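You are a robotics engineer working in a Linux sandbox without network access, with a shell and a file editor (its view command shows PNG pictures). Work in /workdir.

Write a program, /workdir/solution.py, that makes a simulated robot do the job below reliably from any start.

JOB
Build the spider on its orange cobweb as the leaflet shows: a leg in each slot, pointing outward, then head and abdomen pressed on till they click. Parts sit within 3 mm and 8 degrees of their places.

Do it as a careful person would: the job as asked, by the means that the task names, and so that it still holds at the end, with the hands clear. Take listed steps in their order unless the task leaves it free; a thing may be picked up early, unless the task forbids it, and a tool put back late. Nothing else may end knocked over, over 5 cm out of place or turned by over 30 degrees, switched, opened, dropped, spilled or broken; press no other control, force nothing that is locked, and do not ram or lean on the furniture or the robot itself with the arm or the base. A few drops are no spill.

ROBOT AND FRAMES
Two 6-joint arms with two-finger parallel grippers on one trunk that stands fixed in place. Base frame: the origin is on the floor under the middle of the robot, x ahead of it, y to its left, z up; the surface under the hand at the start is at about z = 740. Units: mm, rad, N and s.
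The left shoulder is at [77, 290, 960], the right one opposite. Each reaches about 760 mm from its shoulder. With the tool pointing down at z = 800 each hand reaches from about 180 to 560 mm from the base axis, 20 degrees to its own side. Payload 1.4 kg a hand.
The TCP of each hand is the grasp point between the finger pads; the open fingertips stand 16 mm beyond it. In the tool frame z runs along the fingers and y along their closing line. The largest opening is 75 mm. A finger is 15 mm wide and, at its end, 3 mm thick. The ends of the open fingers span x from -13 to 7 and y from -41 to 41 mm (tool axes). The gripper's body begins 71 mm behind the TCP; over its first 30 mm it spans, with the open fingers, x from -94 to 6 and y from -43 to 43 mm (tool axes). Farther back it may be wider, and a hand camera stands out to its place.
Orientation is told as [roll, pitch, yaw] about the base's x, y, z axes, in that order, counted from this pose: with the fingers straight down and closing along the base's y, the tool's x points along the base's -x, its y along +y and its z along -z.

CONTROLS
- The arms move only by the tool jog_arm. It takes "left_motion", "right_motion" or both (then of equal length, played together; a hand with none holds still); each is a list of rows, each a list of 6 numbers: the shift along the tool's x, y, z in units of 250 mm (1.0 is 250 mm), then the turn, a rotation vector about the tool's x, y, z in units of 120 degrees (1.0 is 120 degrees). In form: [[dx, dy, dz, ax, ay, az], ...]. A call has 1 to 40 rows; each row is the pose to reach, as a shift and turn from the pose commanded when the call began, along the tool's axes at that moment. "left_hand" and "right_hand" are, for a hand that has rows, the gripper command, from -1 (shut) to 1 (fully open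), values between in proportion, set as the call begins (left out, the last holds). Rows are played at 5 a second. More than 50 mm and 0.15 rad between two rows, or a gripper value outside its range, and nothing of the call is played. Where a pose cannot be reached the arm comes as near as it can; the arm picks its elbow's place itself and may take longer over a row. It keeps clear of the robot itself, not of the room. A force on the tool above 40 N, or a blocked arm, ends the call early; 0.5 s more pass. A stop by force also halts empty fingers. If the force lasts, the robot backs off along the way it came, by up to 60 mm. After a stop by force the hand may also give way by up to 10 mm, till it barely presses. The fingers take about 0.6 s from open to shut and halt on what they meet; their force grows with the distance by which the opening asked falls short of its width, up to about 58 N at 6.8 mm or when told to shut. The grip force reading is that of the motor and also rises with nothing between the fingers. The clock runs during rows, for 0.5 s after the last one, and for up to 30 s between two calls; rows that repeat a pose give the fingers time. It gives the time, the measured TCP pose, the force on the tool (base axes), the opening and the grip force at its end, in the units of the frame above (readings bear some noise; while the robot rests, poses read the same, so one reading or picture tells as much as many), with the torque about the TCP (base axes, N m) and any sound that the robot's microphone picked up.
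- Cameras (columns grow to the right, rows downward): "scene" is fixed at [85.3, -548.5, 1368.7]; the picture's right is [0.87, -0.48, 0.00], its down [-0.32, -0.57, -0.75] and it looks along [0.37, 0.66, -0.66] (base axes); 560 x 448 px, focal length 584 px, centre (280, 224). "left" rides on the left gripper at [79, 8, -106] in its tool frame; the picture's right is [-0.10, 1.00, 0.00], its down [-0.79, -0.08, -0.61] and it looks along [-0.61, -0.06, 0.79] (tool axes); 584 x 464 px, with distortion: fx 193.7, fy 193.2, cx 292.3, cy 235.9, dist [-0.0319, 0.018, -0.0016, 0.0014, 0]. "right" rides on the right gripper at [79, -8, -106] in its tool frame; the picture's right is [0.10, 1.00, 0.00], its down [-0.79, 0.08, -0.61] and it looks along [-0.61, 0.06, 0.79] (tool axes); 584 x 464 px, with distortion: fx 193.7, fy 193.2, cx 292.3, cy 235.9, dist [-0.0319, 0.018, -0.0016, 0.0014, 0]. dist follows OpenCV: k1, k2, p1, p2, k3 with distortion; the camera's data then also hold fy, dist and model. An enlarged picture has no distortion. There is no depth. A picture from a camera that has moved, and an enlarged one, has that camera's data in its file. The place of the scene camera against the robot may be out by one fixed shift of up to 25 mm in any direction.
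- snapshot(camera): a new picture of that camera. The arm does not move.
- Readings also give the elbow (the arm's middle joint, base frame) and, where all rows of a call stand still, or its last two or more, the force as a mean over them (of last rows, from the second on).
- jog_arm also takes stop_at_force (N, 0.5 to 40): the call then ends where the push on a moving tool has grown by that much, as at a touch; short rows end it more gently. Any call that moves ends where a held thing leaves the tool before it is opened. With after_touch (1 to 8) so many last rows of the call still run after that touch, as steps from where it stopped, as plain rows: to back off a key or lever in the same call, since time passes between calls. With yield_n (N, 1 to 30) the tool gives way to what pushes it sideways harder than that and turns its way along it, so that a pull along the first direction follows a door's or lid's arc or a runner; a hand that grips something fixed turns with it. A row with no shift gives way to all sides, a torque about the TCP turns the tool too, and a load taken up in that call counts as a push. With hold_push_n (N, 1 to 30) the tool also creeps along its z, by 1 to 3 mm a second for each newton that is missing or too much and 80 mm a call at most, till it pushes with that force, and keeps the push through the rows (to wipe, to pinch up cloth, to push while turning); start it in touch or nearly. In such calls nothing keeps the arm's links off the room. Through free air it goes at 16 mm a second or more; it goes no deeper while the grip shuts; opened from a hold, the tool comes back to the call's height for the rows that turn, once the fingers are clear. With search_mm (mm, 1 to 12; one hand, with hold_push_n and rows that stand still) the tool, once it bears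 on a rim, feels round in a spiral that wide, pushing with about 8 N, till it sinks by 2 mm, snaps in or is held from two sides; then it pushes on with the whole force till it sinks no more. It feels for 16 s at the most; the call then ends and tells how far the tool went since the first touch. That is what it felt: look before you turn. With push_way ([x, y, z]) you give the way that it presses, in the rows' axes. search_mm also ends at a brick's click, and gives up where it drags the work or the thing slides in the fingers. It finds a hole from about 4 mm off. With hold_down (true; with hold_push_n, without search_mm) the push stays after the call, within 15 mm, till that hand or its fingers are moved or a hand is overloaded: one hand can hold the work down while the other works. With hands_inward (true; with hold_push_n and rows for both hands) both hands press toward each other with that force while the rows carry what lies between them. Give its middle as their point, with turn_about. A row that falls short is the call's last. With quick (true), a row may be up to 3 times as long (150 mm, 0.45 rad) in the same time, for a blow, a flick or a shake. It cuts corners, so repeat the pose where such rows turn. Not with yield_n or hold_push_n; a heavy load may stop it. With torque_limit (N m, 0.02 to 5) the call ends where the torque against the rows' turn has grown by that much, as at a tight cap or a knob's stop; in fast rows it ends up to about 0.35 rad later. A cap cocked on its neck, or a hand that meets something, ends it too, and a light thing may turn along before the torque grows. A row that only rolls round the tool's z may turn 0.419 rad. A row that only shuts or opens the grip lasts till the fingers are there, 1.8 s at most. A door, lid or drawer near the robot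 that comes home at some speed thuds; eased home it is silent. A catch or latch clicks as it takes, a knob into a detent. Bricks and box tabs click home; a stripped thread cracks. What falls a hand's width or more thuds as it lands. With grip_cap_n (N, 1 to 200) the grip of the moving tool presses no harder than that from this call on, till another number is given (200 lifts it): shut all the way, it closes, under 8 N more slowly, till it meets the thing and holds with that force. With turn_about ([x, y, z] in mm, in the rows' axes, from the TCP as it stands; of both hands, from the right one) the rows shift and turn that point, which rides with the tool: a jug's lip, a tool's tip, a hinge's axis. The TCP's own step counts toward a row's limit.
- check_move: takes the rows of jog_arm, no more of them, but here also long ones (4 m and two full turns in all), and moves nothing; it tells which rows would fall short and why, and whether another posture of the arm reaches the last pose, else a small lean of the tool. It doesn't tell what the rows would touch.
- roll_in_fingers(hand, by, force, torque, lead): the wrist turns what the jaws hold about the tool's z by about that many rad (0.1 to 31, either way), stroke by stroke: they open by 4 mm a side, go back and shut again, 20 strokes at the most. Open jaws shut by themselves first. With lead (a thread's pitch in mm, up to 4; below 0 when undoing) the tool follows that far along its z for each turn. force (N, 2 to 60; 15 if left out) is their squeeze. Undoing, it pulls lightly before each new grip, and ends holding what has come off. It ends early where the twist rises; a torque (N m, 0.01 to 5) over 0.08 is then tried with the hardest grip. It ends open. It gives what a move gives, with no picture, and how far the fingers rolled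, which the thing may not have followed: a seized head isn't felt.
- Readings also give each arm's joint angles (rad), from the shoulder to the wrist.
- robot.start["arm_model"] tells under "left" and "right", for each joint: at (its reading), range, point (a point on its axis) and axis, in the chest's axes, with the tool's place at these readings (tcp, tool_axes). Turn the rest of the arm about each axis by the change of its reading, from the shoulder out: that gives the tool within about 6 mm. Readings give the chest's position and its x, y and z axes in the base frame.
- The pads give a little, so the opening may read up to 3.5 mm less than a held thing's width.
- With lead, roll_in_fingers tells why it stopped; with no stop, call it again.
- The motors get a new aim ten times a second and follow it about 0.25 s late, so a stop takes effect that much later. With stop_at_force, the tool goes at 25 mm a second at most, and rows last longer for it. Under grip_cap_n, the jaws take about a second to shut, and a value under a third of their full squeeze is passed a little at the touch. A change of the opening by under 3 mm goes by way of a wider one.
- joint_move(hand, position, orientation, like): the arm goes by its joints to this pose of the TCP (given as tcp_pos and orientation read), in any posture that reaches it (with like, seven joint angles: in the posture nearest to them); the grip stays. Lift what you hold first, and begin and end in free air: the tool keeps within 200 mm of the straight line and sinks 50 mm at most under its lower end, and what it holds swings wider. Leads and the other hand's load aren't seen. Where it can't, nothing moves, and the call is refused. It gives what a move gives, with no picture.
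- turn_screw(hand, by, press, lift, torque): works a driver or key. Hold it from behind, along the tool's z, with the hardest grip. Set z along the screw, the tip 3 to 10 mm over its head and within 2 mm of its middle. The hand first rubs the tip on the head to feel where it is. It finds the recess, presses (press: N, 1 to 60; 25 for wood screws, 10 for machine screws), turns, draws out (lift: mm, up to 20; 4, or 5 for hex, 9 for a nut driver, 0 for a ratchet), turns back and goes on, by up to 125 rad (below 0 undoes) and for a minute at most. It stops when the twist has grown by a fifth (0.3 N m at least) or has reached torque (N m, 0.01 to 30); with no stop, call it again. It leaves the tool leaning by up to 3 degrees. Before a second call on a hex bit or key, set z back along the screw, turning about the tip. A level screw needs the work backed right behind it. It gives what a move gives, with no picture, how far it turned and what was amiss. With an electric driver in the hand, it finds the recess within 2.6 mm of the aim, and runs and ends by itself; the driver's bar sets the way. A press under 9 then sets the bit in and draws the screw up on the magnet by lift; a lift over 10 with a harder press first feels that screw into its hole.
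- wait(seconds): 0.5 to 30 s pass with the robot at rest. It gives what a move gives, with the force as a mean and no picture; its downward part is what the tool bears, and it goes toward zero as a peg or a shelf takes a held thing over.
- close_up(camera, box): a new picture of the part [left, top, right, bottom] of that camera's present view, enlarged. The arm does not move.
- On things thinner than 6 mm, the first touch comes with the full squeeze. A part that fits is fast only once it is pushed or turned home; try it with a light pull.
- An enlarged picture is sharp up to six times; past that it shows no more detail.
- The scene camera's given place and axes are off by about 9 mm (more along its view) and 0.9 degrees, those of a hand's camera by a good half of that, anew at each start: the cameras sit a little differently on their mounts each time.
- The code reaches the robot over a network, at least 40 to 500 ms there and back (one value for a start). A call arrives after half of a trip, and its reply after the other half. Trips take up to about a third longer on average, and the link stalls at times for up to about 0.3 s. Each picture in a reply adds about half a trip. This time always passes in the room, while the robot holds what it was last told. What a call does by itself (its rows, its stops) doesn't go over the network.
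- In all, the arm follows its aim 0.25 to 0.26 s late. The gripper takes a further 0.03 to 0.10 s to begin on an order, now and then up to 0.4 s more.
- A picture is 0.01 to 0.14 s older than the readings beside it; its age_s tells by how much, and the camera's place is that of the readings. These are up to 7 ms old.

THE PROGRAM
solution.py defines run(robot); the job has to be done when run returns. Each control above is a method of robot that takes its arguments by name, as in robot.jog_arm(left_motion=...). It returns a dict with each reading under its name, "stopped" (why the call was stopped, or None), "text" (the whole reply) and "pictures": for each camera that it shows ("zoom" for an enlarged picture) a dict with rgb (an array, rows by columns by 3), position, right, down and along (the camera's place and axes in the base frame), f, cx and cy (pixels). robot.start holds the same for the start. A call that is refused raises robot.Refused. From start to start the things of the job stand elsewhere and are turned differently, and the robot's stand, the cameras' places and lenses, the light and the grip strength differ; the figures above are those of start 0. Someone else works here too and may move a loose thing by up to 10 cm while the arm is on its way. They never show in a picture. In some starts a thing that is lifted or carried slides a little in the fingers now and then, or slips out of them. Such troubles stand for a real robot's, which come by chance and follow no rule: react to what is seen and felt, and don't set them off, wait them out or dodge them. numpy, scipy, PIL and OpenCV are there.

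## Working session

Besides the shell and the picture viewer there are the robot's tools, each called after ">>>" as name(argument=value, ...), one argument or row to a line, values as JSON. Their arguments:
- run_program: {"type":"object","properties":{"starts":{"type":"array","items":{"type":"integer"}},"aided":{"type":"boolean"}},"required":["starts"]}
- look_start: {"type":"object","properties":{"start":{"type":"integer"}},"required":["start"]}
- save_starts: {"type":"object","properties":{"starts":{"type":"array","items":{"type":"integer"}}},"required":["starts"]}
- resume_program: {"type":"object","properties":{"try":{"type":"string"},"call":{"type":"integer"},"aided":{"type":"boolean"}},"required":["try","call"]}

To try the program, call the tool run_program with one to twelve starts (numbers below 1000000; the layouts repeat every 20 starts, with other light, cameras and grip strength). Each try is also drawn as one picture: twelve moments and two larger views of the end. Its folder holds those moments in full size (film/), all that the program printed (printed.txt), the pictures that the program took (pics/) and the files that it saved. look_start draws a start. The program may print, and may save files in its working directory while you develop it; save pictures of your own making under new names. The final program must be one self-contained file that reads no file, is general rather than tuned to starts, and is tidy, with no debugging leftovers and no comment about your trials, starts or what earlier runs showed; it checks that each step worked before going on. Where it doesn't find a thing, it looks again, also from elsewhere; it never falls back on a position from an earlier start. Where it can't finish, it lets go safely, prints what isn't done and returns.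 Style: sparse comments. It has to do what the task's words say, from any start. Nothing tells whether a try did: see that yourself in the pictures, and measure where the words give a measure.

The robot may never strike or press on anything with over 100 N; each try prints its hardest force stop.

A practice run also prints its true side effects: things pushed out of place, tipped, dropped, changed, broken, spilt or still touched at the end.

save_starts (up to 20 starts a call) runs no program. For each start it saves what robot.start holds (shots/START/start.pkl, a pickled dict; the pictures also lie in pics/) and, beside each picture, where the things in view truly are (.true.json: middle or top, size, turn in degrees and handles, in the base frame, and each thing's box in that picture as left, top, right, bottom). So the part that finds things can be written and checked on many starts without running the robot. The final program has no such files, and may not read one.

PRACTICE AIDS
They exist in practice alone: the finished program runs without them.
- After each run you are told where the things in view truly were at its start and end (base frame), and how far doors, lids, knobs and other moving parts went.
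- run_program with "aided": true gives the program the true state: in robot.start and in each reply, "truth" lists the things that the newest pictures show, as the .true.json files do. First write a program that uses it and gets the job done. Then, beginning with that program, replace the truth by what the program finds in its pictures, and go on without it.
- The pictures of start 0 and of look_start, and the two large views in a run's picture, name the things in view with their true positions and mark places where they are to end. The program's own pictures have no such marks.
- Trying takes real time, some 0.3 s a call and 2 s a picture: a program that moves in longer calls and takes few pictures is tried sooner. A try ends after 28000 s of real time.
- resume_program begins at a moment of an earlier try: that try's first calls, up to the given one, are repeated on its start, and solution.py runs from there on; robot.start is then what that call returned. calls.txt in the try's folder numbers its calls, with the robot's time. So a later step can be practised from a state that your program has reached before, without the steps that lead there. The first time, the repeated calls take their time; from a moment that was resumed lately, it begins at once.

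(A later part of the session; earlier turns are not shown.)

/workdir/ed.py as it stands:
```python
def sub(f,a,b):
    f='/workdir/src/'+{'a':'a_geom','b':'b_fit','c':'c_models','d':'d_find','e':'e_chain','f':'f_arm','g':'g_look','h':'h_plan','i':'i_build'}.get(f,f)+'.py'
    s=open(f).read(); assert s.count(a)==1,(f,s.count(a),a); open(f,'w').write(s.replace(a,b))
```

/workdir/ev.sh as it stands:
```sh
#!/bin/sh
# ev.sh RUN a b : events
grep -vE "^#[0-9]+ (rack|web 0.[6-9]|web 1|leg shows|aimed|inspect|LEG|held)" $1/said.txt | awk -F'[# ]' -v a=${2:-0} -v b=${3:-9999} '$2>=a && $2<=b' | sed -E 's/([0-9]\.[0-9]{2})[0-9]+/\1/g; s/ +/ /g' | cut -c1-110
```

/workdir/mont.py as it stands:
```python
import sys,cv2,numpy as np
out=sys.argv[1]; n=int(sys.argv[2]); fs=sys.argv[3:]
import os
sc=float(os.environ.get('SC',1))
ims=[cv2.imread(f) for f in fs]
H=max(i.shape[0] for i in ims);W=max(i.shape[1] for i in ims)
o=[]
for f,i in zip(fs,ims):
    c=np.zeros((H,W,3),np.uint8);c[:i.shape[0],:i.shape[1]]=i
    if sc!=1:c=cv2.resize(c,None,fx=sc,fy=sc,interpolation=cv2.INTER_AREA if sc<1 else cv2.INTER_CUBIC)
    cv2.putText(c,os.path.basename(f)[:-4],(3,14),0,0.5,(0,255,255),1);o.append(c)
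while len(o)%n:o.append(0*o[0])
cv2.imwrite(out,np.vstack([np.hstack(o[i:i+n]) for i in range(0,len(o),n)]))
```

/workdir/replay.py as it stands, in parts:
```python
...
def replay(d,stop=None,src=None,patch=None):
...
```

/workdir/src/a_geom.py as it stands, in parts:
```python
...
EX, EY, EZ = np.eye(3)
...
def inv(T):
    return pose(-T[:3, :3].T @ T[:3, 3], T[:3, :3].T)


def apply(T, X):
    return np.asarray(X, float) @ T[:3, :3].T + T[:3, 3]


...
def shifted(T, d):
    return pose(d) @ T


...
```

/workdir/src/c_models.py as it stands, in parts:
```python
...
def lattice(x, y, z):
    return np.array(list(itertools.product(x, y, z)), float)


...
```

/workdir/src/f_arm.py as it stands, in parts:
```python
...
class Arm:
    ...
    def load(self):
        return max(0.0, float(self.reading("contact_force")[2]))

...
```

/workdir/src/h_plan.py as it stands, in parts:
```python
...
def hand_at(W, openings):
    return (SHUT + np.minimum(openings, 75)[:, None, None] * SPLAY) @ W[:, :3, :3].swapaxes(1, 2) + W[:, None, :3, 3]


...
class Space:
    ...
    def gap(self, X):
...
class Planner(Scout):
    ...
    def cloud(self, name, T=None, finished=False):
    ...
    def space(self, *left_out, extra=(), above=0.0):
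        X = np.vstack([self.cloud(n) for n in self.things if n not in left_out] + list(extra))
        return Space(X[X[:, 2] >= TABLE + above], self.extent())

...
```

>>> run_program(
  starts=[60,18,17,67,44,49],
)

```text
start 60: the program ran to its end; ended at 555 s after 280 calls; force stops 0; side effects: none; picture: runs/042_start60/film.png
truly, at the start (base frame, mm): cobweb stand middle [388.0, -3.0, 760.0], turned -93.0 degrees; spider leg middle [338.0, 154.0, 772.0], turned 90.0 degrees; spider leg middle [380.0, 154.0, 772.0], turned 90.0 degrees; spider leg middle [422.0, 154.0, 772.0], turned 90.0 degrees; spider leg middle [464.0, 154.0, 772.0], turned 90.0 degrees; spider leg middle [338.0, -190.0, 772.0], turned -90.0 degrees; spider leg middle [380.0, -190.0, 772.0], turned -90.0 degrees; spider leg middle [422.0, -190.0, 772.0], turned -90.0 degrees; spider leg middle [464.0, -190.0, 772.0], turned -90.0 degrees; spider head middle [263.0, 145.0, 753.0], turned 0.0 degrees; spider abdomen middle [223.0, -85.0, 761.0], turned 91.0 degrees; backbone middle [351.0, -338.0, 758.0], turned -70.0 degrees; ribcage middle [271.0, -358.0, 765.0], turned -98.0 degrees; leg bone middle [464.0, -331.0, 767.0], turned 180.0 degrees; leg bone middle [464.0, -369.0, 767.0], turned 180.0 degrees; grinning skull middle [352.0, -428.0, 773.0], turned -105.0 degrees
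truly, at the end (base frame, mm): cobweb stand middle [387.0, -3.0, 760.0], turned -94.0 degrees; spider leg middle [428.0, 33.0, 776.0], turned 40.0 degrees; spider leg middle [367.0, -54.0, 776.0], turned -112.0 degrees; spider leg middle [403.0, 50.0, 776.0], turned 72.0 degrees; spider leg middle [342.0, -35.0, 776.0], turned -144.0 degrees; spider leg middle [397.0, -57.0, 776.0], turned -79.0 degrees; spider leg middle [347.0, 35.0, 776.0], turned 136.0 degrees; spider leg middle [373.0, 50.0, 776.0], turned 104.0 degrees; spider leg middle [424.0, -43.0, 776.0], turned -48.0 degrees; spider head middle [387.0, -3.0, 785.0], turned -93.0 degrees; spider abdomen middle [453.0, -7.0, 777.0], turned -93.0 degrees; ribcage middle [271.0, -358.0, 765.0], turned -98.0 degrees; grinning skull middle [352.0, -428.0, 773.0], turned -105.0 degrees; pelvis middle [266.0, -458.0, 753.0], turned -80.0 degrees; backbone middle [351.0, -338.0, 758.0], turned -70.0 degrees; leg bone middle [464.0, -369.0, 767.0], turned 180.0 degrees
[]
calls 280 pics 88 cpu 43

start 18: the program ran to its end; ended at 672 s after 298 calls; force stops 0; side effects: none; picture: runs/042_start18/film.png
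truly, at the start (base frame, mm): cobweb stand middle [444.0, 23.0, 760.0], turned -101.0 degrees; spider leg middle [338.0, 204.0, 772.0], turned 90.0 degrees; spider leg middle [380.0, 204.0, 772.0], turned 90.0 degrees; spider leg middle [422.0, 204.0, 772.0], turned 90.0 degrees; spider leg middle [464.0, 204.0, 772.0], turned 90.0 degrees; spider leg middle [338.0, -140.0, 772.0], turned -90.0 degrees; spider leg middle [380.0, -140.0, 772.0], turned -90.0 degrees; spider leg middle [422.0, -140.0, 772.0], turned -90.0 degrees; spider leg middle [464.0, -140.0, 772.0], turned -90.0 degrees; spider head middle [257.0, -135.0, 753.0], turned 89.0 degrees; spider abdomen middle [276.0, -4.0, 761.0], turned -135.0 degrees; backbone middle [351.0, -288.0, 758.0], turned -70.0 degrees; ribcage middle [271.0, -308.0, 765.0], turned -98.0 degrees; leg bone middle [464.0, -281.0, 767.0], turned 180.0 degrees; leg bone middle [464.0, -319.0, 767.0], turned 180.0 degrees; grinning skull middle [352.0, -378.0, 773.0], turned -105.0 degrees
truly, at the end (base frame, mm): cobweb stand middle [441.0, 21.0, 760.0], turned -101.0 degrees; spider leg middle [435.0, 75.0, 776.0], turned 96.0 degrees; spider leg middle [415.0, -27.0, 776.0], turned -118.0 degrees; spider leg middle [393.0, -6.0, 776.0], turned -151.0 degrees; spider leg middle [487.0, 50.0, 776.0], turned 33.0 degrees; spider leg middle [444.0, -34.0, 776.0], turned -87.0 degrees; spider leg middle [465.0, 70.0, 776.0], turned 65.0 degrees; spider leg middle [473.0, -24.0, 776.0], turned -54.0 degrees; spider leg middle [407.0, 64.0, 776.0], turned 128.0 degrees; spider head middle [441.0, 21.0, 785.0], turned -101.0 degrees; spider abdomen middle [507.0, 8.0, 777.0], turned -101.0 degrees; ribcage middle [271.0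, -308.0, 765.0], turned -98.0 degrees; pelvis middle [266.0, -408.0, 753.0], turned -80.0 degrees; grinning skull middle [352.0, -378.0, 773.0], turned -105.0 degrees; backbone middle [351.0, -288.0, 758.0], turned -70.0 degrees; leg bone middle [464.0, -319.0, 767.0], turned 180.0 degrees
staged head (196.8 -95.7 0.0 y-4.6 t0.0)
Setback: the head is not where it was
staged abdomen (200.0 -16.5 0.0 y176.9 t0.0)
Setback: the left hand met something on its way down
Setback: the left hand met something on its way down
Setback: the left hand met something on its way down
[]
calls 298 pics 93 cpu 53

start 17: the program ran to its end; ended at 595 s after 292 calls; force stops 0; side effects: none; picture: runs/042_start17/film.png
truly, at the start (base frame, mm): cobweb stand middle [388.0, 0.0, 760.0], turned -90.0 degrees; spider leg middle [338.0, 154.0, 772.0], turned 90.0 degrees; spider leg middle [380.0, 154.0, 772.0], turned 90.0 degrees; spider leg middle [422.0, 154.0, 772.0], turned 90.0 degrees; spider leg middle [464.0, 154.0, 772.0], turned 90.0 degrees; spider leg middle [338.0, -190.0, 772.0], turned -90.0 degrees; spider leg middle [380.0, -190.0, 772.0], turned -90.0 degrees; spider leg middle [422.0, -190.0, 772.0], turned -90.0 degrees; spider leg middle [464.0, -190.0, 772.0], turned -90.0 degrees; spider head middle [232.0, 93.0, 753.0], turned -40.0 degrees; spider abdomen middle [525.0, -197.0, 761.0], turned 156.0 degrees; backbone middle [351.0, -338.0, 758.0], turned -70.0 degrees; leg bone middle [464.0, -331.0, 767.0], turned 180.0 degrees; ribcage middle [271.0, -358.0, 765.0], turned -98.0 degrees; leg bone middle [464.0, -369.0, 767.0], turned 180.0 degrees; grinning skull middle [352.0, -428.0, 773.0], turned -105.0 degrees
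truly, at the end (base frame, mm): cobweb stand middle [385.0, -2.0, 760.0], turned -89.0 degrees; spider leg middle [398.0, 51.0, 776.0], turned 77.0 degrees; spider leg middle [370.0, -55.0, 776.0], turned -107.0 degrees; spider leg middle [345.0, -38.0, 776.0], turned -139.0 degrees; spider leg middle [424.0, 37.0, 776.0], turned 45.0 degrees; spider leg middle [400.0, -55.0, 776.0], turned -75.0 degrees; spider leg middle [342.0, 31.0, 776.0], turned 144.0 degrees; spider leg middle [368.0, 50.0, 776.0], turned 108.0 degrees; spider leg middle [426.0, -39.0, 776.0], turned -43.0 degrees; spider head middle [386.0, -2.0, 785.0], turned -89.0 degrees; spider abdomen middle [452.0, -1.0, 777.0], turned -88.0 degrees; ribcage middle [271.0, -358.0, 765.0], turned -98.0 degrees; grinning skull middle [352.0, -428.0, 773.0], turned -105.0 degrees; pelvis middle [266.0, -458.0, 753.0], turned -80.0 degrees; backbone middle [351.0, -338.0, 758.0], turned -70.0 degrees; leg bone middle [464.0, -369.0, 767.0], turned 180.0 degrees
staged head (193.8 107.3 0.0 y11.4 t0.0)
[]
calls 292 pics 96 cpu 51

start 67: the program ran to its end; ended at 615 s after 291 calls; force stops 0; side effects: none; picture: runs/042_start67/film.png
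truly, at the start (base frame, mm): cobweb stand middle [525.0, -34.0, 760.0], turned 91.0 degrees; spider leg middle [438.0, 154.0, 772.0], turned 90.0 degrees; spider leg middle [480.0, 154.0, 772.0], turned 90.0 degrees; spider leg middle [522.0, 154.0, 772.0], turned 90.0 degrees; spider leg middle [564.0, 154.0, 772.0], turned 90.0 degrees; spider leg middle [438.0, -190.0, 772.0], turned -90.0 degrees; spider leg middle [480.0, -190.0, 772.0], turned -90.0 degrees; spider leg middle [522.0, -190.0, 772.0], turned -90.0 degrees; spider leg middle [564.0, -190.0, 772.0], turned -90.0 degrees; spider head middle [315.0, 35.0, 753.0], turned 124.0 degrees; spider abdomen middle [329.0, -79.0, 761.0], turned -38.0 degrees; ribcage middle [371.0, -358.0, 765.0], turned -98.0 degrees; backbone middle [451.0, -338.0, 758.0], turned -70.0 degrees; grinning skull middle [452.0, -428.0, 773.0], turned -105.0 degrees; leg bone middle [564.0, -331.0, 767.0], turned 180.0 degrees; pelvis middle [366.0, -458.0, 753.0], turned -80.0 degrees
truly, at the end (base frame, mm): cobweb stand middle [456.0, -2.0, 760.0], turned 76.0 degrees; spider leg middle [485.0, 45.0, 776.0], turned 59.0 degrees; spider leg middle [431.0, -50.0, 776.0], turned -117.0 degrees; spider leg middle [505.0, 23.0, 776.0], turned 28.0 degrees; spider leg middle [409.0, -29.0, 776.0], turned -150.0 degrees; spider leg middle [489.0, -46.0, 776.0], turned -54.0 degrees; spider leg middle [427.0, 45.0, 776.0], turned 122.0 degrees; spider leg middle [456.0, 53.0, 776.0], turned 91.0 degrees; spider leg middle [461.0, -56.0, 776.0], turned -86.0 degrees; spider head middle [456.0, -2.0, 785.0], turned 77.0 degrees; spider abdomen middle [391.0, 14.0, 777.0], turned 77.0 degrees; ribcage middle [371.0, -358.0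, 765.0], turned -98.0 degrees; pelvis middle [366.0, -458.0, 753.0], turned -80.0 degrees; grinning skull middle [452.0, -428.0, 773.0], turned -105.0 degrees; backbone middle [451.0, -338.0, 758.0], turned -70.0 degrees; leg bone middle [564.0, -369.0, 767.0], turned 180.0 degrees
let fall head (2.3 48.7 -682.2 y0.0 t0.1)
Setback: injected
[]
calls 291 pics 93 cpu 61

start 44: the program ran to its end; ended at 618 s after 333 calls; force stops 0; side effects: none; picture: runs/042_start44/film.png
truly, at the start (base frame, mm): cobweb stand middle [519.0, -22.0, 760.0], turned -86.0 degrees; spider leg middle [438.0, 154.0, 772.0], turned 90.0 degrees; spider leg middle [480.0, 154.0, 772.0], turned 90.0 degrees; spider leg middle [522.0, 154.0, 772.0], turned 90.0 degrees; spider leg middle [564.0, 154.0, 772.0], turned 90.0 degrees; spider leg middle [438.0, -190.0, 772.0], turned -90.0 degrees; spider leg middle [480.0, -190.0, 772.0], turned -90.0 degrees; spider leg middle [522.0, -190.0, 772.0], turned -90.0 degrees; spider leg middle [564.0, -190.0, 772.0], turned -90.0 degrees; spider head middle [373.0, 24.0, 753.0], turned -95.0 degrees; spider abdomen middle [352.0, -88.0, 761.0], turned -47.0 degrees; pelvis middle [366.0, -458.0, 753.0], turned -80.0 degrees; ribcage middle [371.0, -358.0, 765.0], turned -98.0 degrees; grinning skull middle [452.0, -428.0, 773.0], turned -105.0 degrees; backbone middle [451.0, -338.0, 758.0], turned -70.0 degrees; graveyard plinth middle [501.0, -593.0, 771.0], turned -90.0 degrees
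truly, at the end (base frame, mm): cobweb stand middle [448.0, 0.0, 760.0], turned -86.0 degrees; spider leg middle [485.0, 40.0, 776.0], turned 48.0 degrees; spider leg middle [409.0, -38.0, 776.0], turned -136.0 degrees; spider leg middle [435.0, -53.0, 776.0], turned -104.0 degrees; spider leg middle [458.0, 54.0, 776.0], turned 79.0 degrees; spider leg middle [404.0, 32.0, 776.0], turned 143.0 degrees; spider leg middle [428.0, 51.0, 776.0], turned 111.0 degrees; spider leg middle [465.0, -53.0, 776.0], turned -72.0 degrees; spider leg middle [490.0, -36.0, 776.0], turned -40.0 degrees; spider head middle [448.0, 0.0, 785.0], turned -87.0 degrees; spider abdomen middle [515.0, 4.0, 777.0], turned -86.0 degrees; ribcage middle [371.0, -358.0, 765.0], turned -98.0 degrees; pelvis middle [366.0, -458.0, 753.0], turned -80.0 degrees; grinning skull middle [452.0, -428.0, 773.0], turned -105.0 degrees; backbone middle [451.0, -338.0, 758.0], turned -70.0 degrees; leg bone middle [564.0, -369.0, 767.0], turned 180.0 degrees
let fall head (1.8 47.9 -681.7 y-0.2 t6.1)
Setback: injected
[]
calls 333 pics 99 cpu 61

start 49: the program ran to its end; ended at 1847 s after 569 calls; force stops 0; side effects: none; picture: runs/042_start49/film.png
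truly, at the start (base frame, mm): cobweb stand middle [490.0, -26.0, 760.0], turned -86.0 degrees; spider leg middle [438.0, 154.0, 772.0], turned 90.0 degrees; spider leg middle [480.0, 154.0, 772.0], turned 90.0 degrees; spider leg middle [522.0, 154.0, 772.0], turned 90.0 degrees; spider leg middle [564.0, 154.0, 772.0], turned 90.0 degrees; spider leg middle [438.0, -190.0, 772.0], turned -90.0 degrees; spider leg middle [480.0, -190.0, 772.0], turned -90.0 degrees; spider leg middle [522.0, -190.0, 772.0], turned -90.0 degrees; spider leg middle [564.0, -190.0, 772.0], turned -90.0 degrees; spider head middle [332.0, 80.0, 753.0], turned -114.0 degrees; spider abdomen middle [320.0, -13.0, 761.0], turned -134.0 degrees; pelvis middle [366.0, -458.0, 753.0], turned -80.0 degrees; ribcage middle [371.0, -358.0, 765.0], turned -98.0 degrees; grinning skull middle [452.0, -428.0, 773.0], turned -105.0 degrees; backbone middle [451.0, -338.0, 758.0], turned -70.0 degrees; graveyard plinth middle [501.0, -593.0, 771.0], turned -90.0 degrees
truly, at the end (base frame, mm): cobweb stand middle [413.0, -31.0, 760.0], turned -85.0 degrees; spider leg middle [374.0, -70.0, 776.0], turned -135.0 degrees; spider leg middle [449.0, 10.0, 776.0], turned 49.0 degrees; spider leg middle [401.0, -85.0, 776.0], turned -103.0 degrees; spider leg middle [423.0, 23.0, 776.0], turned 80.0 degrees; spider leg middle [369.0, 1.0, 776.0], turned 145.0 degrees; spider leg middle [392.0, 20.0, 776.0], turned 112.0 degrees; spider leg middle [431.0, -83.0, 776.0], turned -71.0 degrees; spider leg middle [454.0, -67.0, 776.0], turned -43.0 degrees; spider head middle [476.0, -65.0, 766.0], turned 141.0 degrees; spider abdomen middle [349.0, -174.0, 761.0], turned -134.0 degrees; ribcage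 middle [371.0, -358.0, 765.0], turned -98.0 degrees; pelvis middle [366.0, -458.0, 753.0], turned -80.0 degrees; grinning skull middle [452.0, -428.0, 773.0], turned -105.0 degrees; backbone middle [451.0, -338.0, 758.0], turned -70.0 degrees; leg bone middle [564.0, -369.0, 767.0], turned 180.0 degrees
Setback: the grip on the web reads 0 mm
let fall head (2.3 51.2 -680.1 y-0.1 t6.2)
Setback: injected
Setback: could not find: head
Setback: could not find: head
Setback: could not find: head
Setback: could not find: head
Setback: could not find: head
['head', 'abdomen']
calls 569 pics 287 cpu 911
```

```bash
cd /workdir; ./ev.sh runs/042_start18 | grep -v "INTO\|in hand\|DOWN" | head -60; echo; ./ev.sh runs/042_start49 | grep -v "INTO\|in hand\|DOWN" | head -70
```

```text
#24 find head 0.74 96 (259.8 -136.0 1.6 y88.7 t0.4)
#25 find abdomen 0.82 133 (279.0 -6.5 -3.8 y-135.0 t0.2)
#25 web(445.0 23.9 0.0 y-100.8 t0.0) rack0(401.7 174.2 0.0 y90.0 t0.0) rack1(403.2 -108.8 0.0 y-90.0 t0.0) hea
#25 CARRY head right (259.8 -136.0 0.0 y88.7 t0.0) (196.8 -95.7 0.0 y-4.6 t0.0) 20
#29 head 0.00 0 [0. 0. 0. 0. 0. 0.]
#29 TROUBLE the head is not where it was 
#34 find head 0.73 94 (293.7 -211.0 1.7 y92.3 t0.6)
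#34 CARRY abdomen left (279.0 -6.5 0.0 y-135.0 t0.0) (200.0 -16.5 0.0 y176.9 t0.0) 20
#37 abdomen 0.97 175 [ 1.84 -4.54 -0.76 0.04 -0.64 0.02]
#44 set down (197.0 -17.8 -0.1 y177.1 t1.0) 5.8 59.9
#48 abdomen 0.86 155 [-0.64 0.02 0.09 0.21 -0.35 -0.35]
#51 find abdomen 0.83 139 (204.1 -20.5 -4.5 y177.3 t0.6)
#218 PART head right 0.95 10
#221 head 0.74 125 [ 0.94 2.01 -0.04 0.52 0.56 0.24]
#235 MORE 2.50 12.6
#236 PRESS 18 [ 0.57 -0.9 -2.58 0.34 0.05 0.14] [ 1.8 2.3 17.7] True
#240 CHECK 0.68 [-0.25 0.51 0.88 1.89 -0.32 0.39]
#240 CARRY abdomen left (204.1 -20.5 0.0 y177.3 t0.0) (262.5 -14.8 0.0 y177.3 t0.0) 30
#244 abdomen 0.97 175 [ 8.19 -3.9 1.21 -0.06 -0.61 -0.32]
#250 TROUBLE the left hand met something on its way down 
#251 ASIDE abdomen (262.5 -14.8 0.0 y177.5 t0.0) False
#253 TROUBLE the left hand met something on its way down 
#254 ASIDE abdomen (262.5 -14.8 0.0 y177.4 t0.0) False
#256 TROUBLE the left hand met something on its way down 
#257 ASIDE abdomen (262.5 -14.8 0.0 y177.4 t0.0) False
#260 set down (261.1 -12.7 20.4 y177.6 t0.9) 6.9 60.2
#263 FALLEN abdomen left (261.1 -12.7 20.4 y177.6 t0.9) 1.00 0
#266 abdomen 0.61 109 [ -2.82 1.27 -19.71 0.2 0.5 0.03]
#270 ASIDE abdomen (262.5 -14.8 0.0 y177.1 t0.0) False
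#273 set down (262.4 -15.2 -0.2 y176.9 t0.3) 6.8 48.4
#276 PART abdomen left 0.90 20
#279 abdomen 0.85 115 [-0.91 1.47 -1.16 0.73 -0.41 1.05]
#293 MORE -1.45 11.8
#297 CHECK 0.88 [ 0.44 1.32 -1.34 0.23 -0.08 0.17]

#24 find head 0.88 149 (348.0 80.5 -1.0 y-114.3 t0.7)
#25 find abdomen 0.81 127 (334.8 -12.7 -3.0 y-134.5 t0.2)
#25 web(503.9 -28.8 0.0 y-86.9 t0.0) rack0(516.4 119.9 0.0 y89.3 t0.0) rack1(513.1 -163.5 0.0 y-90.7 t0.0) hea
#25 CARRY head left (348.0 80.5 0.0 y-114.3 t0.0) (344.8 139.7 0.0 y-114.3 t0.0) 0
#28 head 0.73 123 [ 2.14 -0.9 -0.89 0.2 -0.2 -0.37]
#35 set down (345.2 140.7 -0.1 y-114.5 t0.2) 6.0 45.5
#39 head 0.68 116 [-0.51 0.64 -1.1 0.03 0.21 0.3 ]
#39 CARRY abdomen right (334.8 -12.7 0.0 y-134.5 t0.0) (359.8 -175.3 0.0 y-134.5 t0.0) 0
#43 abdomen 0.75 134 [-0.28 -0.04 -2.1 0.6 0.13 -0.12]
#51 set down (360.4 -175.7 -3.2 y-134.7 t0.3) 7.2 48.3
#55 abdomen 0.70 126 [-0.71 0.55 -2.92 -0.04 -0.55 -0.13]
#55 CARRY web right (503.9 -28.8 0.0 y-86.9 t0.0) (433.9 -8.8 0.0 y-86.9 t0.0) 0
#60 TROUBLE the grip on the web reads 0 mm 
#245 PART head left 0.95 10
#249 head 0.68 115 [ 0.96 0.2 -1.28 0.02 0.24 -0.29]
#255 LET FALL head (477.2 -31.6 59.9 y-86.2 t6.2)
#258 TROUBLE injected 
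#258 DROPPED head
#264 find head 0.31 27 (414.9 -15.4 65.0 y-3.3 t139.4)
#265 find head 0.34 45 (473.5 -33.7 46.6 y19.9 t168.0)
#266 find head 0.23 30 (382.5 -37.6 27.4 y-2.5 t108.9)
#270 find head 0.29 39 (428.5 -30.7 71.0 y124.4 t172.9)
#271 find head 0.28 37 (470.9 -47.6 40.9 y-162.1 t169.7)
#272 find head 0.12 11 (390.7 -59.6 21.3 y96.1 t100.3)
#276 find head 0.33 44 (432.2 -50.6 66.3 y129.3 t175.7)
#277 find head 0.28 37 (450.6 -26.4 38.2 y45.1 t162.2)
#278 find head 0.26 34 (387.9 -49.1 27.8 y94.9 t152.9)
#282 find head 0.39 42 (414.7 -43.9 43.6 y159.8 t26.3)
#283 find head 0.31 41 (461.0 -32.8 34.0 y170.8 t171.0)
#284 find head 0.25 31 (385.2 -13.7 32.1 y-95.5 t153.0)
#288 find head 0.30 27 (423.3 -16.6 59.6 y-11.8 t114.0)
#289 find head 0.27 36 (454.9 -25.0 42.8 y-69.1 t178.2)
#290 find head 0.23 31 (365.2 -33.6 33.1 y-140.3 t149.2)
#294 find head 0.32 35 (415.2 -50.6 46.6 y105.9 t69.5)
#295 find head 0.28 25 (482.7 -48.5 28.8 y114.2 t100.9)
#296 find head 0.21 28 (363.9 -30.1 27.8 y153.5 t166.8)
#300 find head 0.53 31 (435.3 -31.9 69.7 y44.4 t144.9)
#301 find head 0.85 41 (478.6 -46.0 43.7 y11.5 t123.7)
#302 find head 0.19 17 (388.3 -8.8 17.3 y26.4 t91.6)
#306 find head 0.34 30 (428.2 -59.9 42.2 y148.6 t54.3)
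#307 find head 0.17 15 (451.7 -53.7 34.2 y162.5 t66.3)
#308 find head 0.24 31 (389.7 -58.9 27.9 y-149.1 t161.9)
#312 find head 0.46 41 (496.6 -86.7 14.0 y11.4 t62.2)
#313 find head 0.40 35 (417.1 -2.6 33.2 y48.0 t12.6)
#314 find head 0.30 26 (486.6 -40.0 24.4 y46.5 t73.6)
#315 find head 0.20 27 (372.4 -45.5 33.8 y-118.6 t172.4)
#319 find head 0.37 33 (513.5 -48.7 -4.0 y135.8 t17.0)
#320 find head 0.38 6 (430.1 -14.1 63.1 y101.7 t131.5)
#321 find head 0.39 12 (473.1 -11.5 23.8 y-144.7 t66.8)
#322 find head 0.27 36 (377.5 -29.9 36.8 y-58.7 t159.1)
#322 TROUBLE could not find: head 
#326 find head 0.28 37 (489.0 -82.3 27.1 y-49.1 t172.0)
#327 find head 0.30 40 (431.6 -50.2 71.1 y-144.3 t177.4)
#328 find head 0.32 43 (474.3 -33.7 46.1 y87.1 t166.3)
#329 find head 0.17 15 (369.3 -31.4 10.8 y16.3 t65.9)
#333 find head 0.32 43 (429.2 -37.9 71.8 y-67.5 t175.2)
#334 find head 0.28 37 (460.3 -27.7 50.2 y-152.8 t160.3)
#335 find head 0.12 10 (390.5 -59.6 22.1 y96.3 t99.9)
#339 find head 0.32 42 (431.9 -49.0 68.2 y170.0 t174.8)
#340 find head 0.27 24 (460.7 -26.4 31.0 y98.9 t138.3)
#341 find head 0.26 34 (382.3 -44.6 29.4 y27.9 t135.6)
#345 find head 0.39 43 (418.6 -40.3 36.6 y87.9 t24.6)
#346 find head 0.27 36 (457.8 -34.9 39.9 y89.5 t176.2)
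#347 find head 0.19 23 (387.0 -12.7 29.8 y169.0 t177.6)
#351 find head 0.25 22 (403.2 -19.9 49.6 y33.2 t90.7)
#352 find head 0.28 37 (459.5 -17.2 34.6 y61.4 t118.1)
#353 find head 0.18 24 (380.2 -32.6 31.0 y-145.0 t175.6)
#357 find head 0.31 41 (416.8 -42.3 61.0 y4.4 t175.7)
#358 find head 0.22 20 (486.4 -46.5 22.9 y113.1 t73.8)
#359 find head 0.25 32 (378.6 -41.9 34.7 y-12.9 t165.2)
```

```bash
cd /workdir && ./ev.sh runs/042_start18 240 275; python3 - <<'E'
import pickle,numpy as np
st,log=pickle.load(open('runs/042_start18/log.pkl','rb'))
for k in range(240,262):
    c,a,o=log[k]
    print(k+1,c,len(a.get('left_motion',[])),o.get('left_tcp_pos'),np.degrees(o.get('left_orientation',[0])).round(0),o.get('left_contact_force'),o.get('left_width'),o.get('stopped'))
E
python3 mont.py m1.png 2 $(python3 replay.py pic runs/042_start18 244 248 263 266)
```

```text
#240 CHECK 0.68 [-0.25 0.51 0.88 1.89 -0.32 0.39]
#240 CARRY abdomen left (204.1 -20.5 0.0 y177.3 t0.0) (262.5 -14.8 0.0 y177.3 t0.0) 30
#244 abdomen 0.97 175 [ 8.19 -3.9 1.21 -0.06 -0.61 -0.32]
#248 in hand 0.90 145 [ 0.23 0. 0.12 -0.47 -0.34 -0.21] 60.2
#250 TROUBLE the left hand met something on its way down 
#251 ASIDE abdomen (262.5 -14.8 0.0 y177.5 t0.0) False
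#253 TROUBLE the left hand met something on its way down 
#254 ASIDE abdomen (262.5 -14.8 0.0 y177.4 t0.0) False
#256 TROUBLE the left hand met something on its way down 
#257 ASIDE abdomen (262.5 -14.8 0.0 y177.4 t0.0) False
#260 set down (261.1 -12.7 20.4 y177.6 t0.9) 6.9 60.2
#263 FALLEN abdomen left (261.1 -12.7 20.4 y177.6 t0.9) 1.00 0
#266 abdomen 0.61 109 [ -2.82 1.27 -19.71 0.2 0.5 0.03]
#270 in hand 0.71 99 [-0.2 0.05 0.04 0.93 0.04 -0.55] 48.4
#270 ASIDE abdomen (262.5 -14.8 0.0 y177.1 t0.0) False
#273 set down (262.4 -15.2 -0.2 y176.9 t0.3) 6.8 48.4
241 jog_arm 0 [252.1, 386.3, 958.6] [-2. -1. -1.] [3.3, 0.5, 0.5] 75.1 None
242 jog_arm 27 [209.9, -23.1, 884.5] [-4. 31. -5.] [-3.2, 4.3, -0.3] 75.1 None
243 jog_arm 7 [209.0, -23.1, 822.5] [-3. 32. -4.] [0.3, 0.4, 1.6] 75.1 None
244 close_up 0 None [0.] None None None
245 jog_arm 7 [201.4, -19.4, 772.7] [-3. 32. -4.] [0.3, 1.4, 1.3] 75.1 None
246 jog_arm 4 [201.6, -19.7, 772.7] [-3. 32. -4.] [-0.2, 1.2, 1.4] 60.2 None
247 jog_arm 9 [201.9, -20.3, 820.0] [-3. 32. -4.] [0.3, -0.4, -2.0] 60.2 None
248 close_up 0 None [0.] None None None
249 jog_arm 7 [268.4, -19.0, 884.3] [-8. 26. -6.] [-4.0, 4.7, -0.9] 60.2 None
250 jog_arm 12 [265.7, -15.9, 790.5] [-3. 32. -3.] [-4.4, 3.3, 15.4] 60.2 None
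251 jog_arm 11 [267.5, -15.6, 870.5] [-8. 26. -6.] [5.3, -4.0, -0.9] 60.2 None
252 jog_arm 3 [268.2, -17.6, 884.5] [-8. 26. -6.] [-2.5, 1.9, -1.0] 60.2 None
253 jog_arm 12 [266.2, -16.3, 790.6] [-3. 32. -3.] [-4.4, 3.0, 13.2] 60.2 None
254 jog_arm 11 [266.6, -15.8, 872.4] [-8. 26. -6.] [0.5, -0.9, -1.2] 60.2 None
255 jog_arm 3 [268.7, -17.7, 884.2] [-8. 26. -6.] [-2.5, 1.8, -0.8] 60.2 None
256 jog_arm 12 [266.7, -16.3, 790.8] [-3. 32. -3.] [-3.7, 2.1, 14.4] 60.2 None
257 jog_arm 11 [267.1, -16.1, 871.5] [-8. 27. -6.] [-0.1, -0.2, -2.4] 60.2 None
258 jog_arm 3 [267.5, -16.5, 884.5] [-8. 26. -6.] [3.1, -2.0, -1.0] 60.2 None
259 jog_arm 12 [267.0, -17.1, 790.6] [-3. 31. -3.] [3.6, -1.7, 10.9] 60.2 None
260 jog_arm 8 [267.0, -16.2, 791.3] [-3. 31. -3.] [1.4, -1.6, 6.9] 60.2 None
261 jog_arm 2 [267.3, -16.2, 792.5] [-3. 31. -3.] [5.7, -5.4, -0.7] 60.2 None
262 jog_arm 4 [268.3, -16.6, 792.6] [-3. 31. -3.] [-4.1, 1.8, 1.3] 74.1 None
```

View /workdir/m1.png

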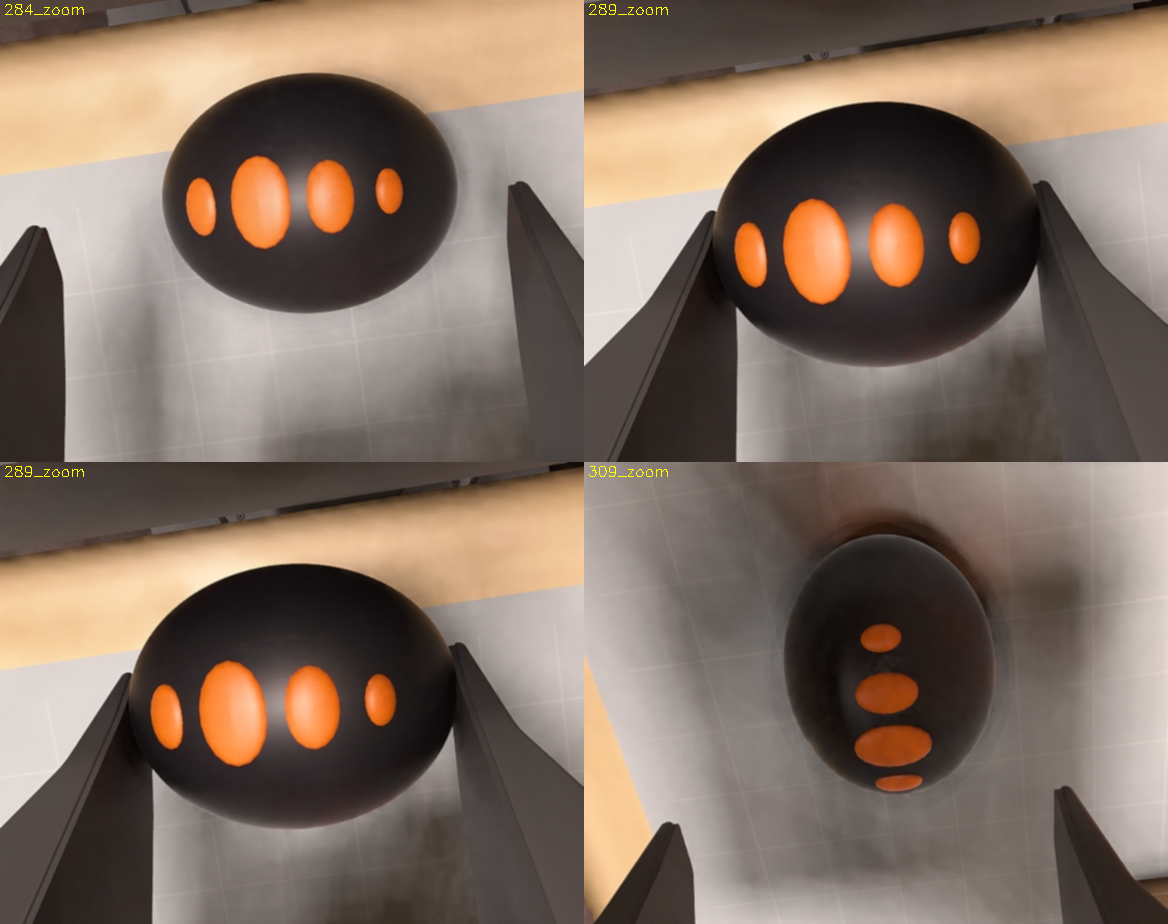

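```bash
cd /workdir && sed -n 252,287p src/c_models.py; cat > k20.py <<'E'
import replay,numpy as np,pickle
G,J,R=replay.replay('runs/042_start18',stop=250)
globals().update({k:v for k,v in G.items() if not k.startswith('__')})
W=J.hold.arm.tool;X=apply(inv(W),J.cloud('web'))
inside=np.maximum.reduce([X[:,0]-6,-94-X[:,0],abs(X[:,1])-50,X[:,2]+68])
k=inside.argsort()[:5];print(inside[k],X[k].round(0))
sp=J.space('abdomen')
for dz in (0,-5,-10,-15,-20): print(dz,sp.gap(hand_at(shifted(W,dz*EZ)[None],np.array([72.]))))
E
python3 k20.py | tail -14
```

```text
def leg_ends(eye):
    """What shows of a held leg from the side."""
    g = leg_model(eye)[0]
    return [chosen(g, (g[0][:, 0] > 33) | (g[0][:, 2] < 21))]


# ---------------------------------------------------------------- bulk, for keeping clear

def beads(V, gap):
    return np.vstack([np.linspace(a, b, int(norm(b - a) / gap) + 2) for a, b in zip(V[:-1], V[1:])])


def lattice(x, y, z):
    return np.array(list(itertools.product(x, y, z)), float)


def hand_bulk(width):
    edges = (FINGER_NEAR, FINGER_NEAR * [1, 0, 1], FINGER_FAR, FINGER_FAR + 3 * EY, (FINGER_NEAR + FINGER_FAR) / 2)
    fingers = both_fingers(np.vstack([beads(V, 6) for V in edges]), width)
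    body = lattice(np.linspace(-94, 6, 6), np.linspace(-50, 50, 6), (-68, -101))
    camera = lattice((35, 65, 100), (-28, 0, 28), (-88, -125))
    return np.vstack(fingers + [body, camera, circle(36, -170, 12) - 43 * EX])


LEG_SPINE = beads(np.array([[0, 0, 12], [0, 0, 22], HIP, KNEE, ANKLE, FOOT]), 4)
LEG_BULK = np.vstack([LEG_SPINE + 4.3 * d for d in (EX, -EX, EY, -EY, EZ)] + [KNEE + 5.8 * BALL[::97]])
RACK_BULK = lattice((-9, 0, 9), np.linspace(-78, 78, 32), (9, 18.5))
BULK = {
    "web": np.vstack([circle(r, PLATE, 2 * r // 3) for r in range(40, 101, 10)]
                     + [circle(34, 14), circle(34, DISC), circle(26, DISC), circle(17, NECK, 24), circle(7, PEG, 8),
                        circle(12, POST, 16) + POST_Y * EY, circle(7, POST + 9, 8) + POST_Y * EY]),
    "head": HEAD[::5],
    "abdomen": ABDOMEN[::5],
    "stray": LEG_BULK,
}
Setback: the head is not where it was
staged abdomen (200.0 -16.5 0.0 y176.9 t0.0)
Setback: the left hand met something on its way down
calls 250 pics 84 cpu 53
[1.88 2.04 2.11 2.5  2.74] [[-96.  11. -75.]
 [-96.  17. -80.]
 [-96.  15. -81.]
 [-96.   9. -68.]
 [-97.  10. -72.]]
0 [2.66]
-5 [2.33]
-10 [2.7]
-15 [2.81]
-20 [4.57]
```

```bash
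cd /workdir && cp -r src src_v8pre && (time python3 k6.py > k6_old.txt) 2>&1 | grep real && python3 - <<'E'
from ed import sub
sub('c','''    body = lattice(np.linspace(-94, 6, 6), np.linspace(-50, 50, 6), (-68, -101))
''','''    body = lattice(np.linspace(-95, 6, 13), np.linspace(-50, 50, 13), (-68, -77, -88, -101))
    body = body[(body[:, 0] == -95) | (abs(body[:, 1]) == 50) | (body[:, 2] == -68)]
''')
E
(time python3 k6.py > k6_new.txt) 2>&1 | grep real; diff k6_old.txt k6_new.txt; cat k6_new.txt | cut -c1-200
```

```text
real	1m7.118s
real	1m30.312s
1,12c1,12
< 0 (388 -3 -93) 0.95 h0.60 a0.00 regrasp (223 -85 91) (261 -111 171) 0.95 0.4s
< 1 (449 -23 -85) 0.62 h0.00 regrasp (603 5 117) (296 -111 137) 0.80 a0.45 0.3s
< 2 (380 -22 -92) 0.95 h0.00 regrasp (217 -222 11) (246 -175 -69) 0.37 a0.00 regrasp (552 -10 122) (531 -100 -178) 0.97 0.5s
< 3 (519 -20 89) -0.00 -> (449 -20 74) 0.85 carry 0.87 h0.95 a0.70 3.0s
< 4 (519 -22 -86) 0.00 -> (449 -12 -101) 0.85 head (373 24 -95) (346 129 -95) abdo (352 -88 -47) (346 -156 -47) carry 0.87 h0.95 a0.90 5.9s
< 5 (423 80 87) 0.00 -> (353 60 72) 0.81 carry 1.00 h0.80 a0.92 3.8s
< 6 (502 -20 -87) 0.00 -> (442 -10 -87) 0.90 head (336 -21 -61) (346 -156 -61) carry 0.92 h0.95 a0.82 3.4s
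< 7 (525 -34 91) -0.00 -> (445 -4 76) 0.85 abdo (329 -79 -38) (346 -156 22) carry 0.87 h0.95 a0.85 7.0s
< 8 (550 30 1) -0.00 -> (410 30 1) 0.85 abdo (378 30 116) (346 193 136) carry 0.87 h0.18 regrasp (329 -214 174) (361 -167 134) 0.95 a0.90 10.6s
< 9 (490 -26 -86) 0.00 -> (450 -6 -86) 0.87 abdo (320 -13 -134) (346 -156 -134) carry 1.00 h0.95 a0.87 2.7s
< 10 (527 -19 13) -0.00 -> (447 1 73) 0.91 head (350 -29 -42) (331 135 -42) carry 0.87 h0.95 a0.92 8.1s
< 11 (490 49 -92) 0.00 -> (420 39 -77) 0.80 carry 1.00 h0.18 regrasp (332 225 127) (338 194 87) 0.95 a0.95 2.9s
---
> 0 (388 -3 -93) 0.95 h0.60 a0.00 regrasp (223 -85 91) (261 -111 171) 0.95 0.3s
> 1 (449 -23 -85) 0.62 h0.00 regrasp (603 5 117) (296 -111 137) 0.80 a0.45 0.2s
> 2 (380 -22 -92) 0.95 h0.00 regrasp (217 -222 11) (246 -160 -69) 0.48 a0.00 regrasp (552 -10 122) (531 -100 -178) 0.97 0.6s
> 3 (519 -20 89) -0.00 -> (449 -20 74) 0.85 carry 0.87 h0.95 a0.70 2.6s
> 4 (519 -22 -86) 0.00 -> (449 -12 -101) 0.85 head (373 24 -95) (346 129 -95) abdo (352 -88 -47) (346 -156 -47) carry 0.87 h0.95 a0.90 5.2s
> 5 (423 80 87) 0.00 -> (353 60 72) 0.81 carry 1.00 h0.80 a0.92 3.2s
> 6 (502 -20 -87) 0.00 -> (442 -10 -87) 0.90 head (336 -21 -61) (346 -156 -61) carry 0.92 h0.95 a0.82 4.1s
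> 7 (525 -34 91) -0.00 -> (445 -4 76) 0.85 abdo (329 -79 -38) (346 -156 22) carry 0.87 h0.95 a0.85 10.0s
> 8 (550 30 1) -0.00 -> (410 30 1) 0.85 abdo (378 30 116) (346 193 136) carry 0.87 h0.18 regrasp (329 -214 174) (361 -167 134) 0.95 a0.90 16.8s
> 9 (490 -26 -86) 0.00 -> (450 -6 -86) 0.87 abdo (320 -13 -134) (346 -156 -134) carry 1.00 h0.95 a0.87 3.3s
> 10 (527 -19 13) -0.00 -> (447 1 73) 0.91 head (350 -29 -42) (331 135 -42) carry 0.87 h0.95 a0.92 13.4s
> 11 (490 49 -92) 0.00 -> (420 39 -77) 0.80 carry 1.00 h0.18 regrasp (332 225 127) (338 194 87) 0.95 a0.95 3.7s
14,20c14,20
< 13 (481 -24 -97) -0.00 -> (451 -4 -97) 0.88 carry 1.00 h0.82 a0.90 0.6s
< 14 (501 50 -89) -0.00 -> (441 20 -89) 0.75 carry 1.00 h0.95 a0.23 regrasp (319 -60 -101) (343 -121 -101) 0.90 3.5s
< 15 (476 -7 -87) 0.33 -> (446 -7 -87) 0.90 abdo (318 -40 169) (338 -156 -151) carry 1.00 h0.43 a0.90 1.5s
< 16 (526 36 10) -0.00 -> (436 16 70) 0.87 head (342 85 58) (296 134 58) carry 0.88 h0.95 a1.00 9.3s
< 17 (388 0 -90) 0.95 h0.06 regrasp (232 93 -40) (261 -112 -60) 0.82 a0.00 regrasp (525 -197 156) (261 -112 176) 0.95 1.2s
< 18 (444 23 -101) 0.87 h0.69 a0.00 regrasp (276 -4 -135) (276 -31 -155) 0.90 0.2s
< 19 (453 34 -93) 0.27 -> (433 24 -78) 0.82 carry 1.00 h0.60 a0.48 0.4s
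---
> 13 (481 -24 -97) -0.00 -> (451 -4 -97) 0.88 carry 1.00 h0.82 a0.90 1.1s
> 14 (501 50 -89) -0.00 -> (441 20 -89) 0.75 carry 1.00 h0.95 a0.23 regrasp (319 -60 -101) (343 -121 -101) 0.90 4.8s
> 15 (476 -7 -87) 0.33 -> (446 -7 -87) 0.90 abdo (318 -40 169) (338 -156 -151) carry 1.00 h0.43 a0.90 2.5s
> 16 (526 36 10) -0.00 -> (436 16 70) 0.87 head (342 85 58) (296 134 58) carry 0.88 h0.95 a1.00 14.1s
> 17 (388 0 -90) 0.95 h0.06 regrasp (232 93 -40) (261 -112 -60) 0.82 a0.00 regrasp (525 -197 156) (261 -112 176) 0.95 1.9s
> 18 (444 23 -101) 0.87 h0.69 a0.00 regrasp (276 -4 -135) (276 -31 -155) 0.90 0.3s
> 19 (453 34 -93) 0.27 -> (433 24 -78) 0.82 carry 1.00 h0.60 a0.48 0.7s
0 (388 -3 -93) 0.95 h0.60 a0.00 regrasp (223 -85 91) (261 -111 171) 0.95 0.3s
1 (449 -23 -85) 0.62 h0.00 regrasp (603 5 117) (296 -111 137) 0.80 a0.45 0.2s
2 (380 -22 -92) 0.95 h0.00 regrasp (217 -222 11) (246 -160 -69) 0.48 a0.00 regrasp (552 -10 122) (531 -100 -178) 0.97 0.6s
3 (519 -20 89) -0.00 -> (449 -20 74) 0.85 carry 0.87 h0.95 a0.70 2.6s
4 (519 -22 -86) 0.00 -> (449 -12 -101) 0.85 head (373 24 -95) (346 129 -95) abdo (352 -88 -47) (346 -156 -47) carry 0.87 h0.95 a0.90 5.2s
5 (423 80 87) 0.00 -> (353 60 72) 0.81 carry 1.00 h0.80 a0.92 3.2s
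6 (502 -20 -87) 0.00 -> (442 -10 -87) 0.90 head (336 -21 -61) (346 -156 -61) carry 0.92 h0.95 a0.82 4.1s
7 (525 -34 91) -0.00 -> (445 -4 76) 0.85 abdo (329 -79 -38) (346 -156 22) carry 0.87 h0.95 a0.85 10.0s
8 (550 30 1) -0.00 -> (410 30 1) 0.85 abdo (378 30 116) (346 193 136) carry 0.87 h0.18 regrasp (329 -214 174) (361 -167 134) 0.95 a0.90 16.8s
9 (490 -26 -86) 0.00 -> (450 -6 -86) 0.87 abdo (320 -13 -134) (346 -156 -134) carry 1.00 h0.95 a0.87 3.3s
10 (527 -19 13) -0.00 -> (447 1 73) 0.91 head (350 -29 -42) (331 135 -42) carry 0.87 h0.95 a0.92 13.4s
11 (490 49 -92) 0.00 -> (420 39 -77) 0.80 carry 1.00 h0.18 regrasp (332 225 127) (338 194 87) 0.95 a0.95 3.7s
12 (370 23 -91) 0.95 h0.95 a0.95 0.0s
13 (481 -24 -97) -0.00 -> (451 -4 -97) 0.88 carry 1.00 h0.82 a0.90 1.1s
14 (501 50 -89) -0.00 -> (441 20 -89) 0.75 carry 1.00 h0.95 a0.23 regrasp (319 -60 -101) (343 -121 -101) 0.90 4.8s
15 (476 -7 -87) 0.33 -> (446 -7 -87) 0.90 abdo (318 -40 169) (338 -156 -151) carry 1.00 h0.43 a0.90 2.5s
16 (526 36 10) -0.00 -> (436 16 70) 0.87 head (342 85 58) (296 134 58) carry 0.88 h0.95 a1.00 14.1s
17 (388 0 -90) 0.95 h0.06 regrasp (232 93 -40) (261 -112 -60) 0.82 a0.00 regrasp (525 -197 156) (261 -112 176) 0.95 1.9s
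18 (444 23 -101) 0.87 h0.69 a0.00 regrasp (276 -4 -135) (276 -31 -155) 0.90 0.3s
19 (453 34 -93) 0.27 -> (433 24 -78) 0.82 carry 1.00 h0.60 a0.48 0.7s
```

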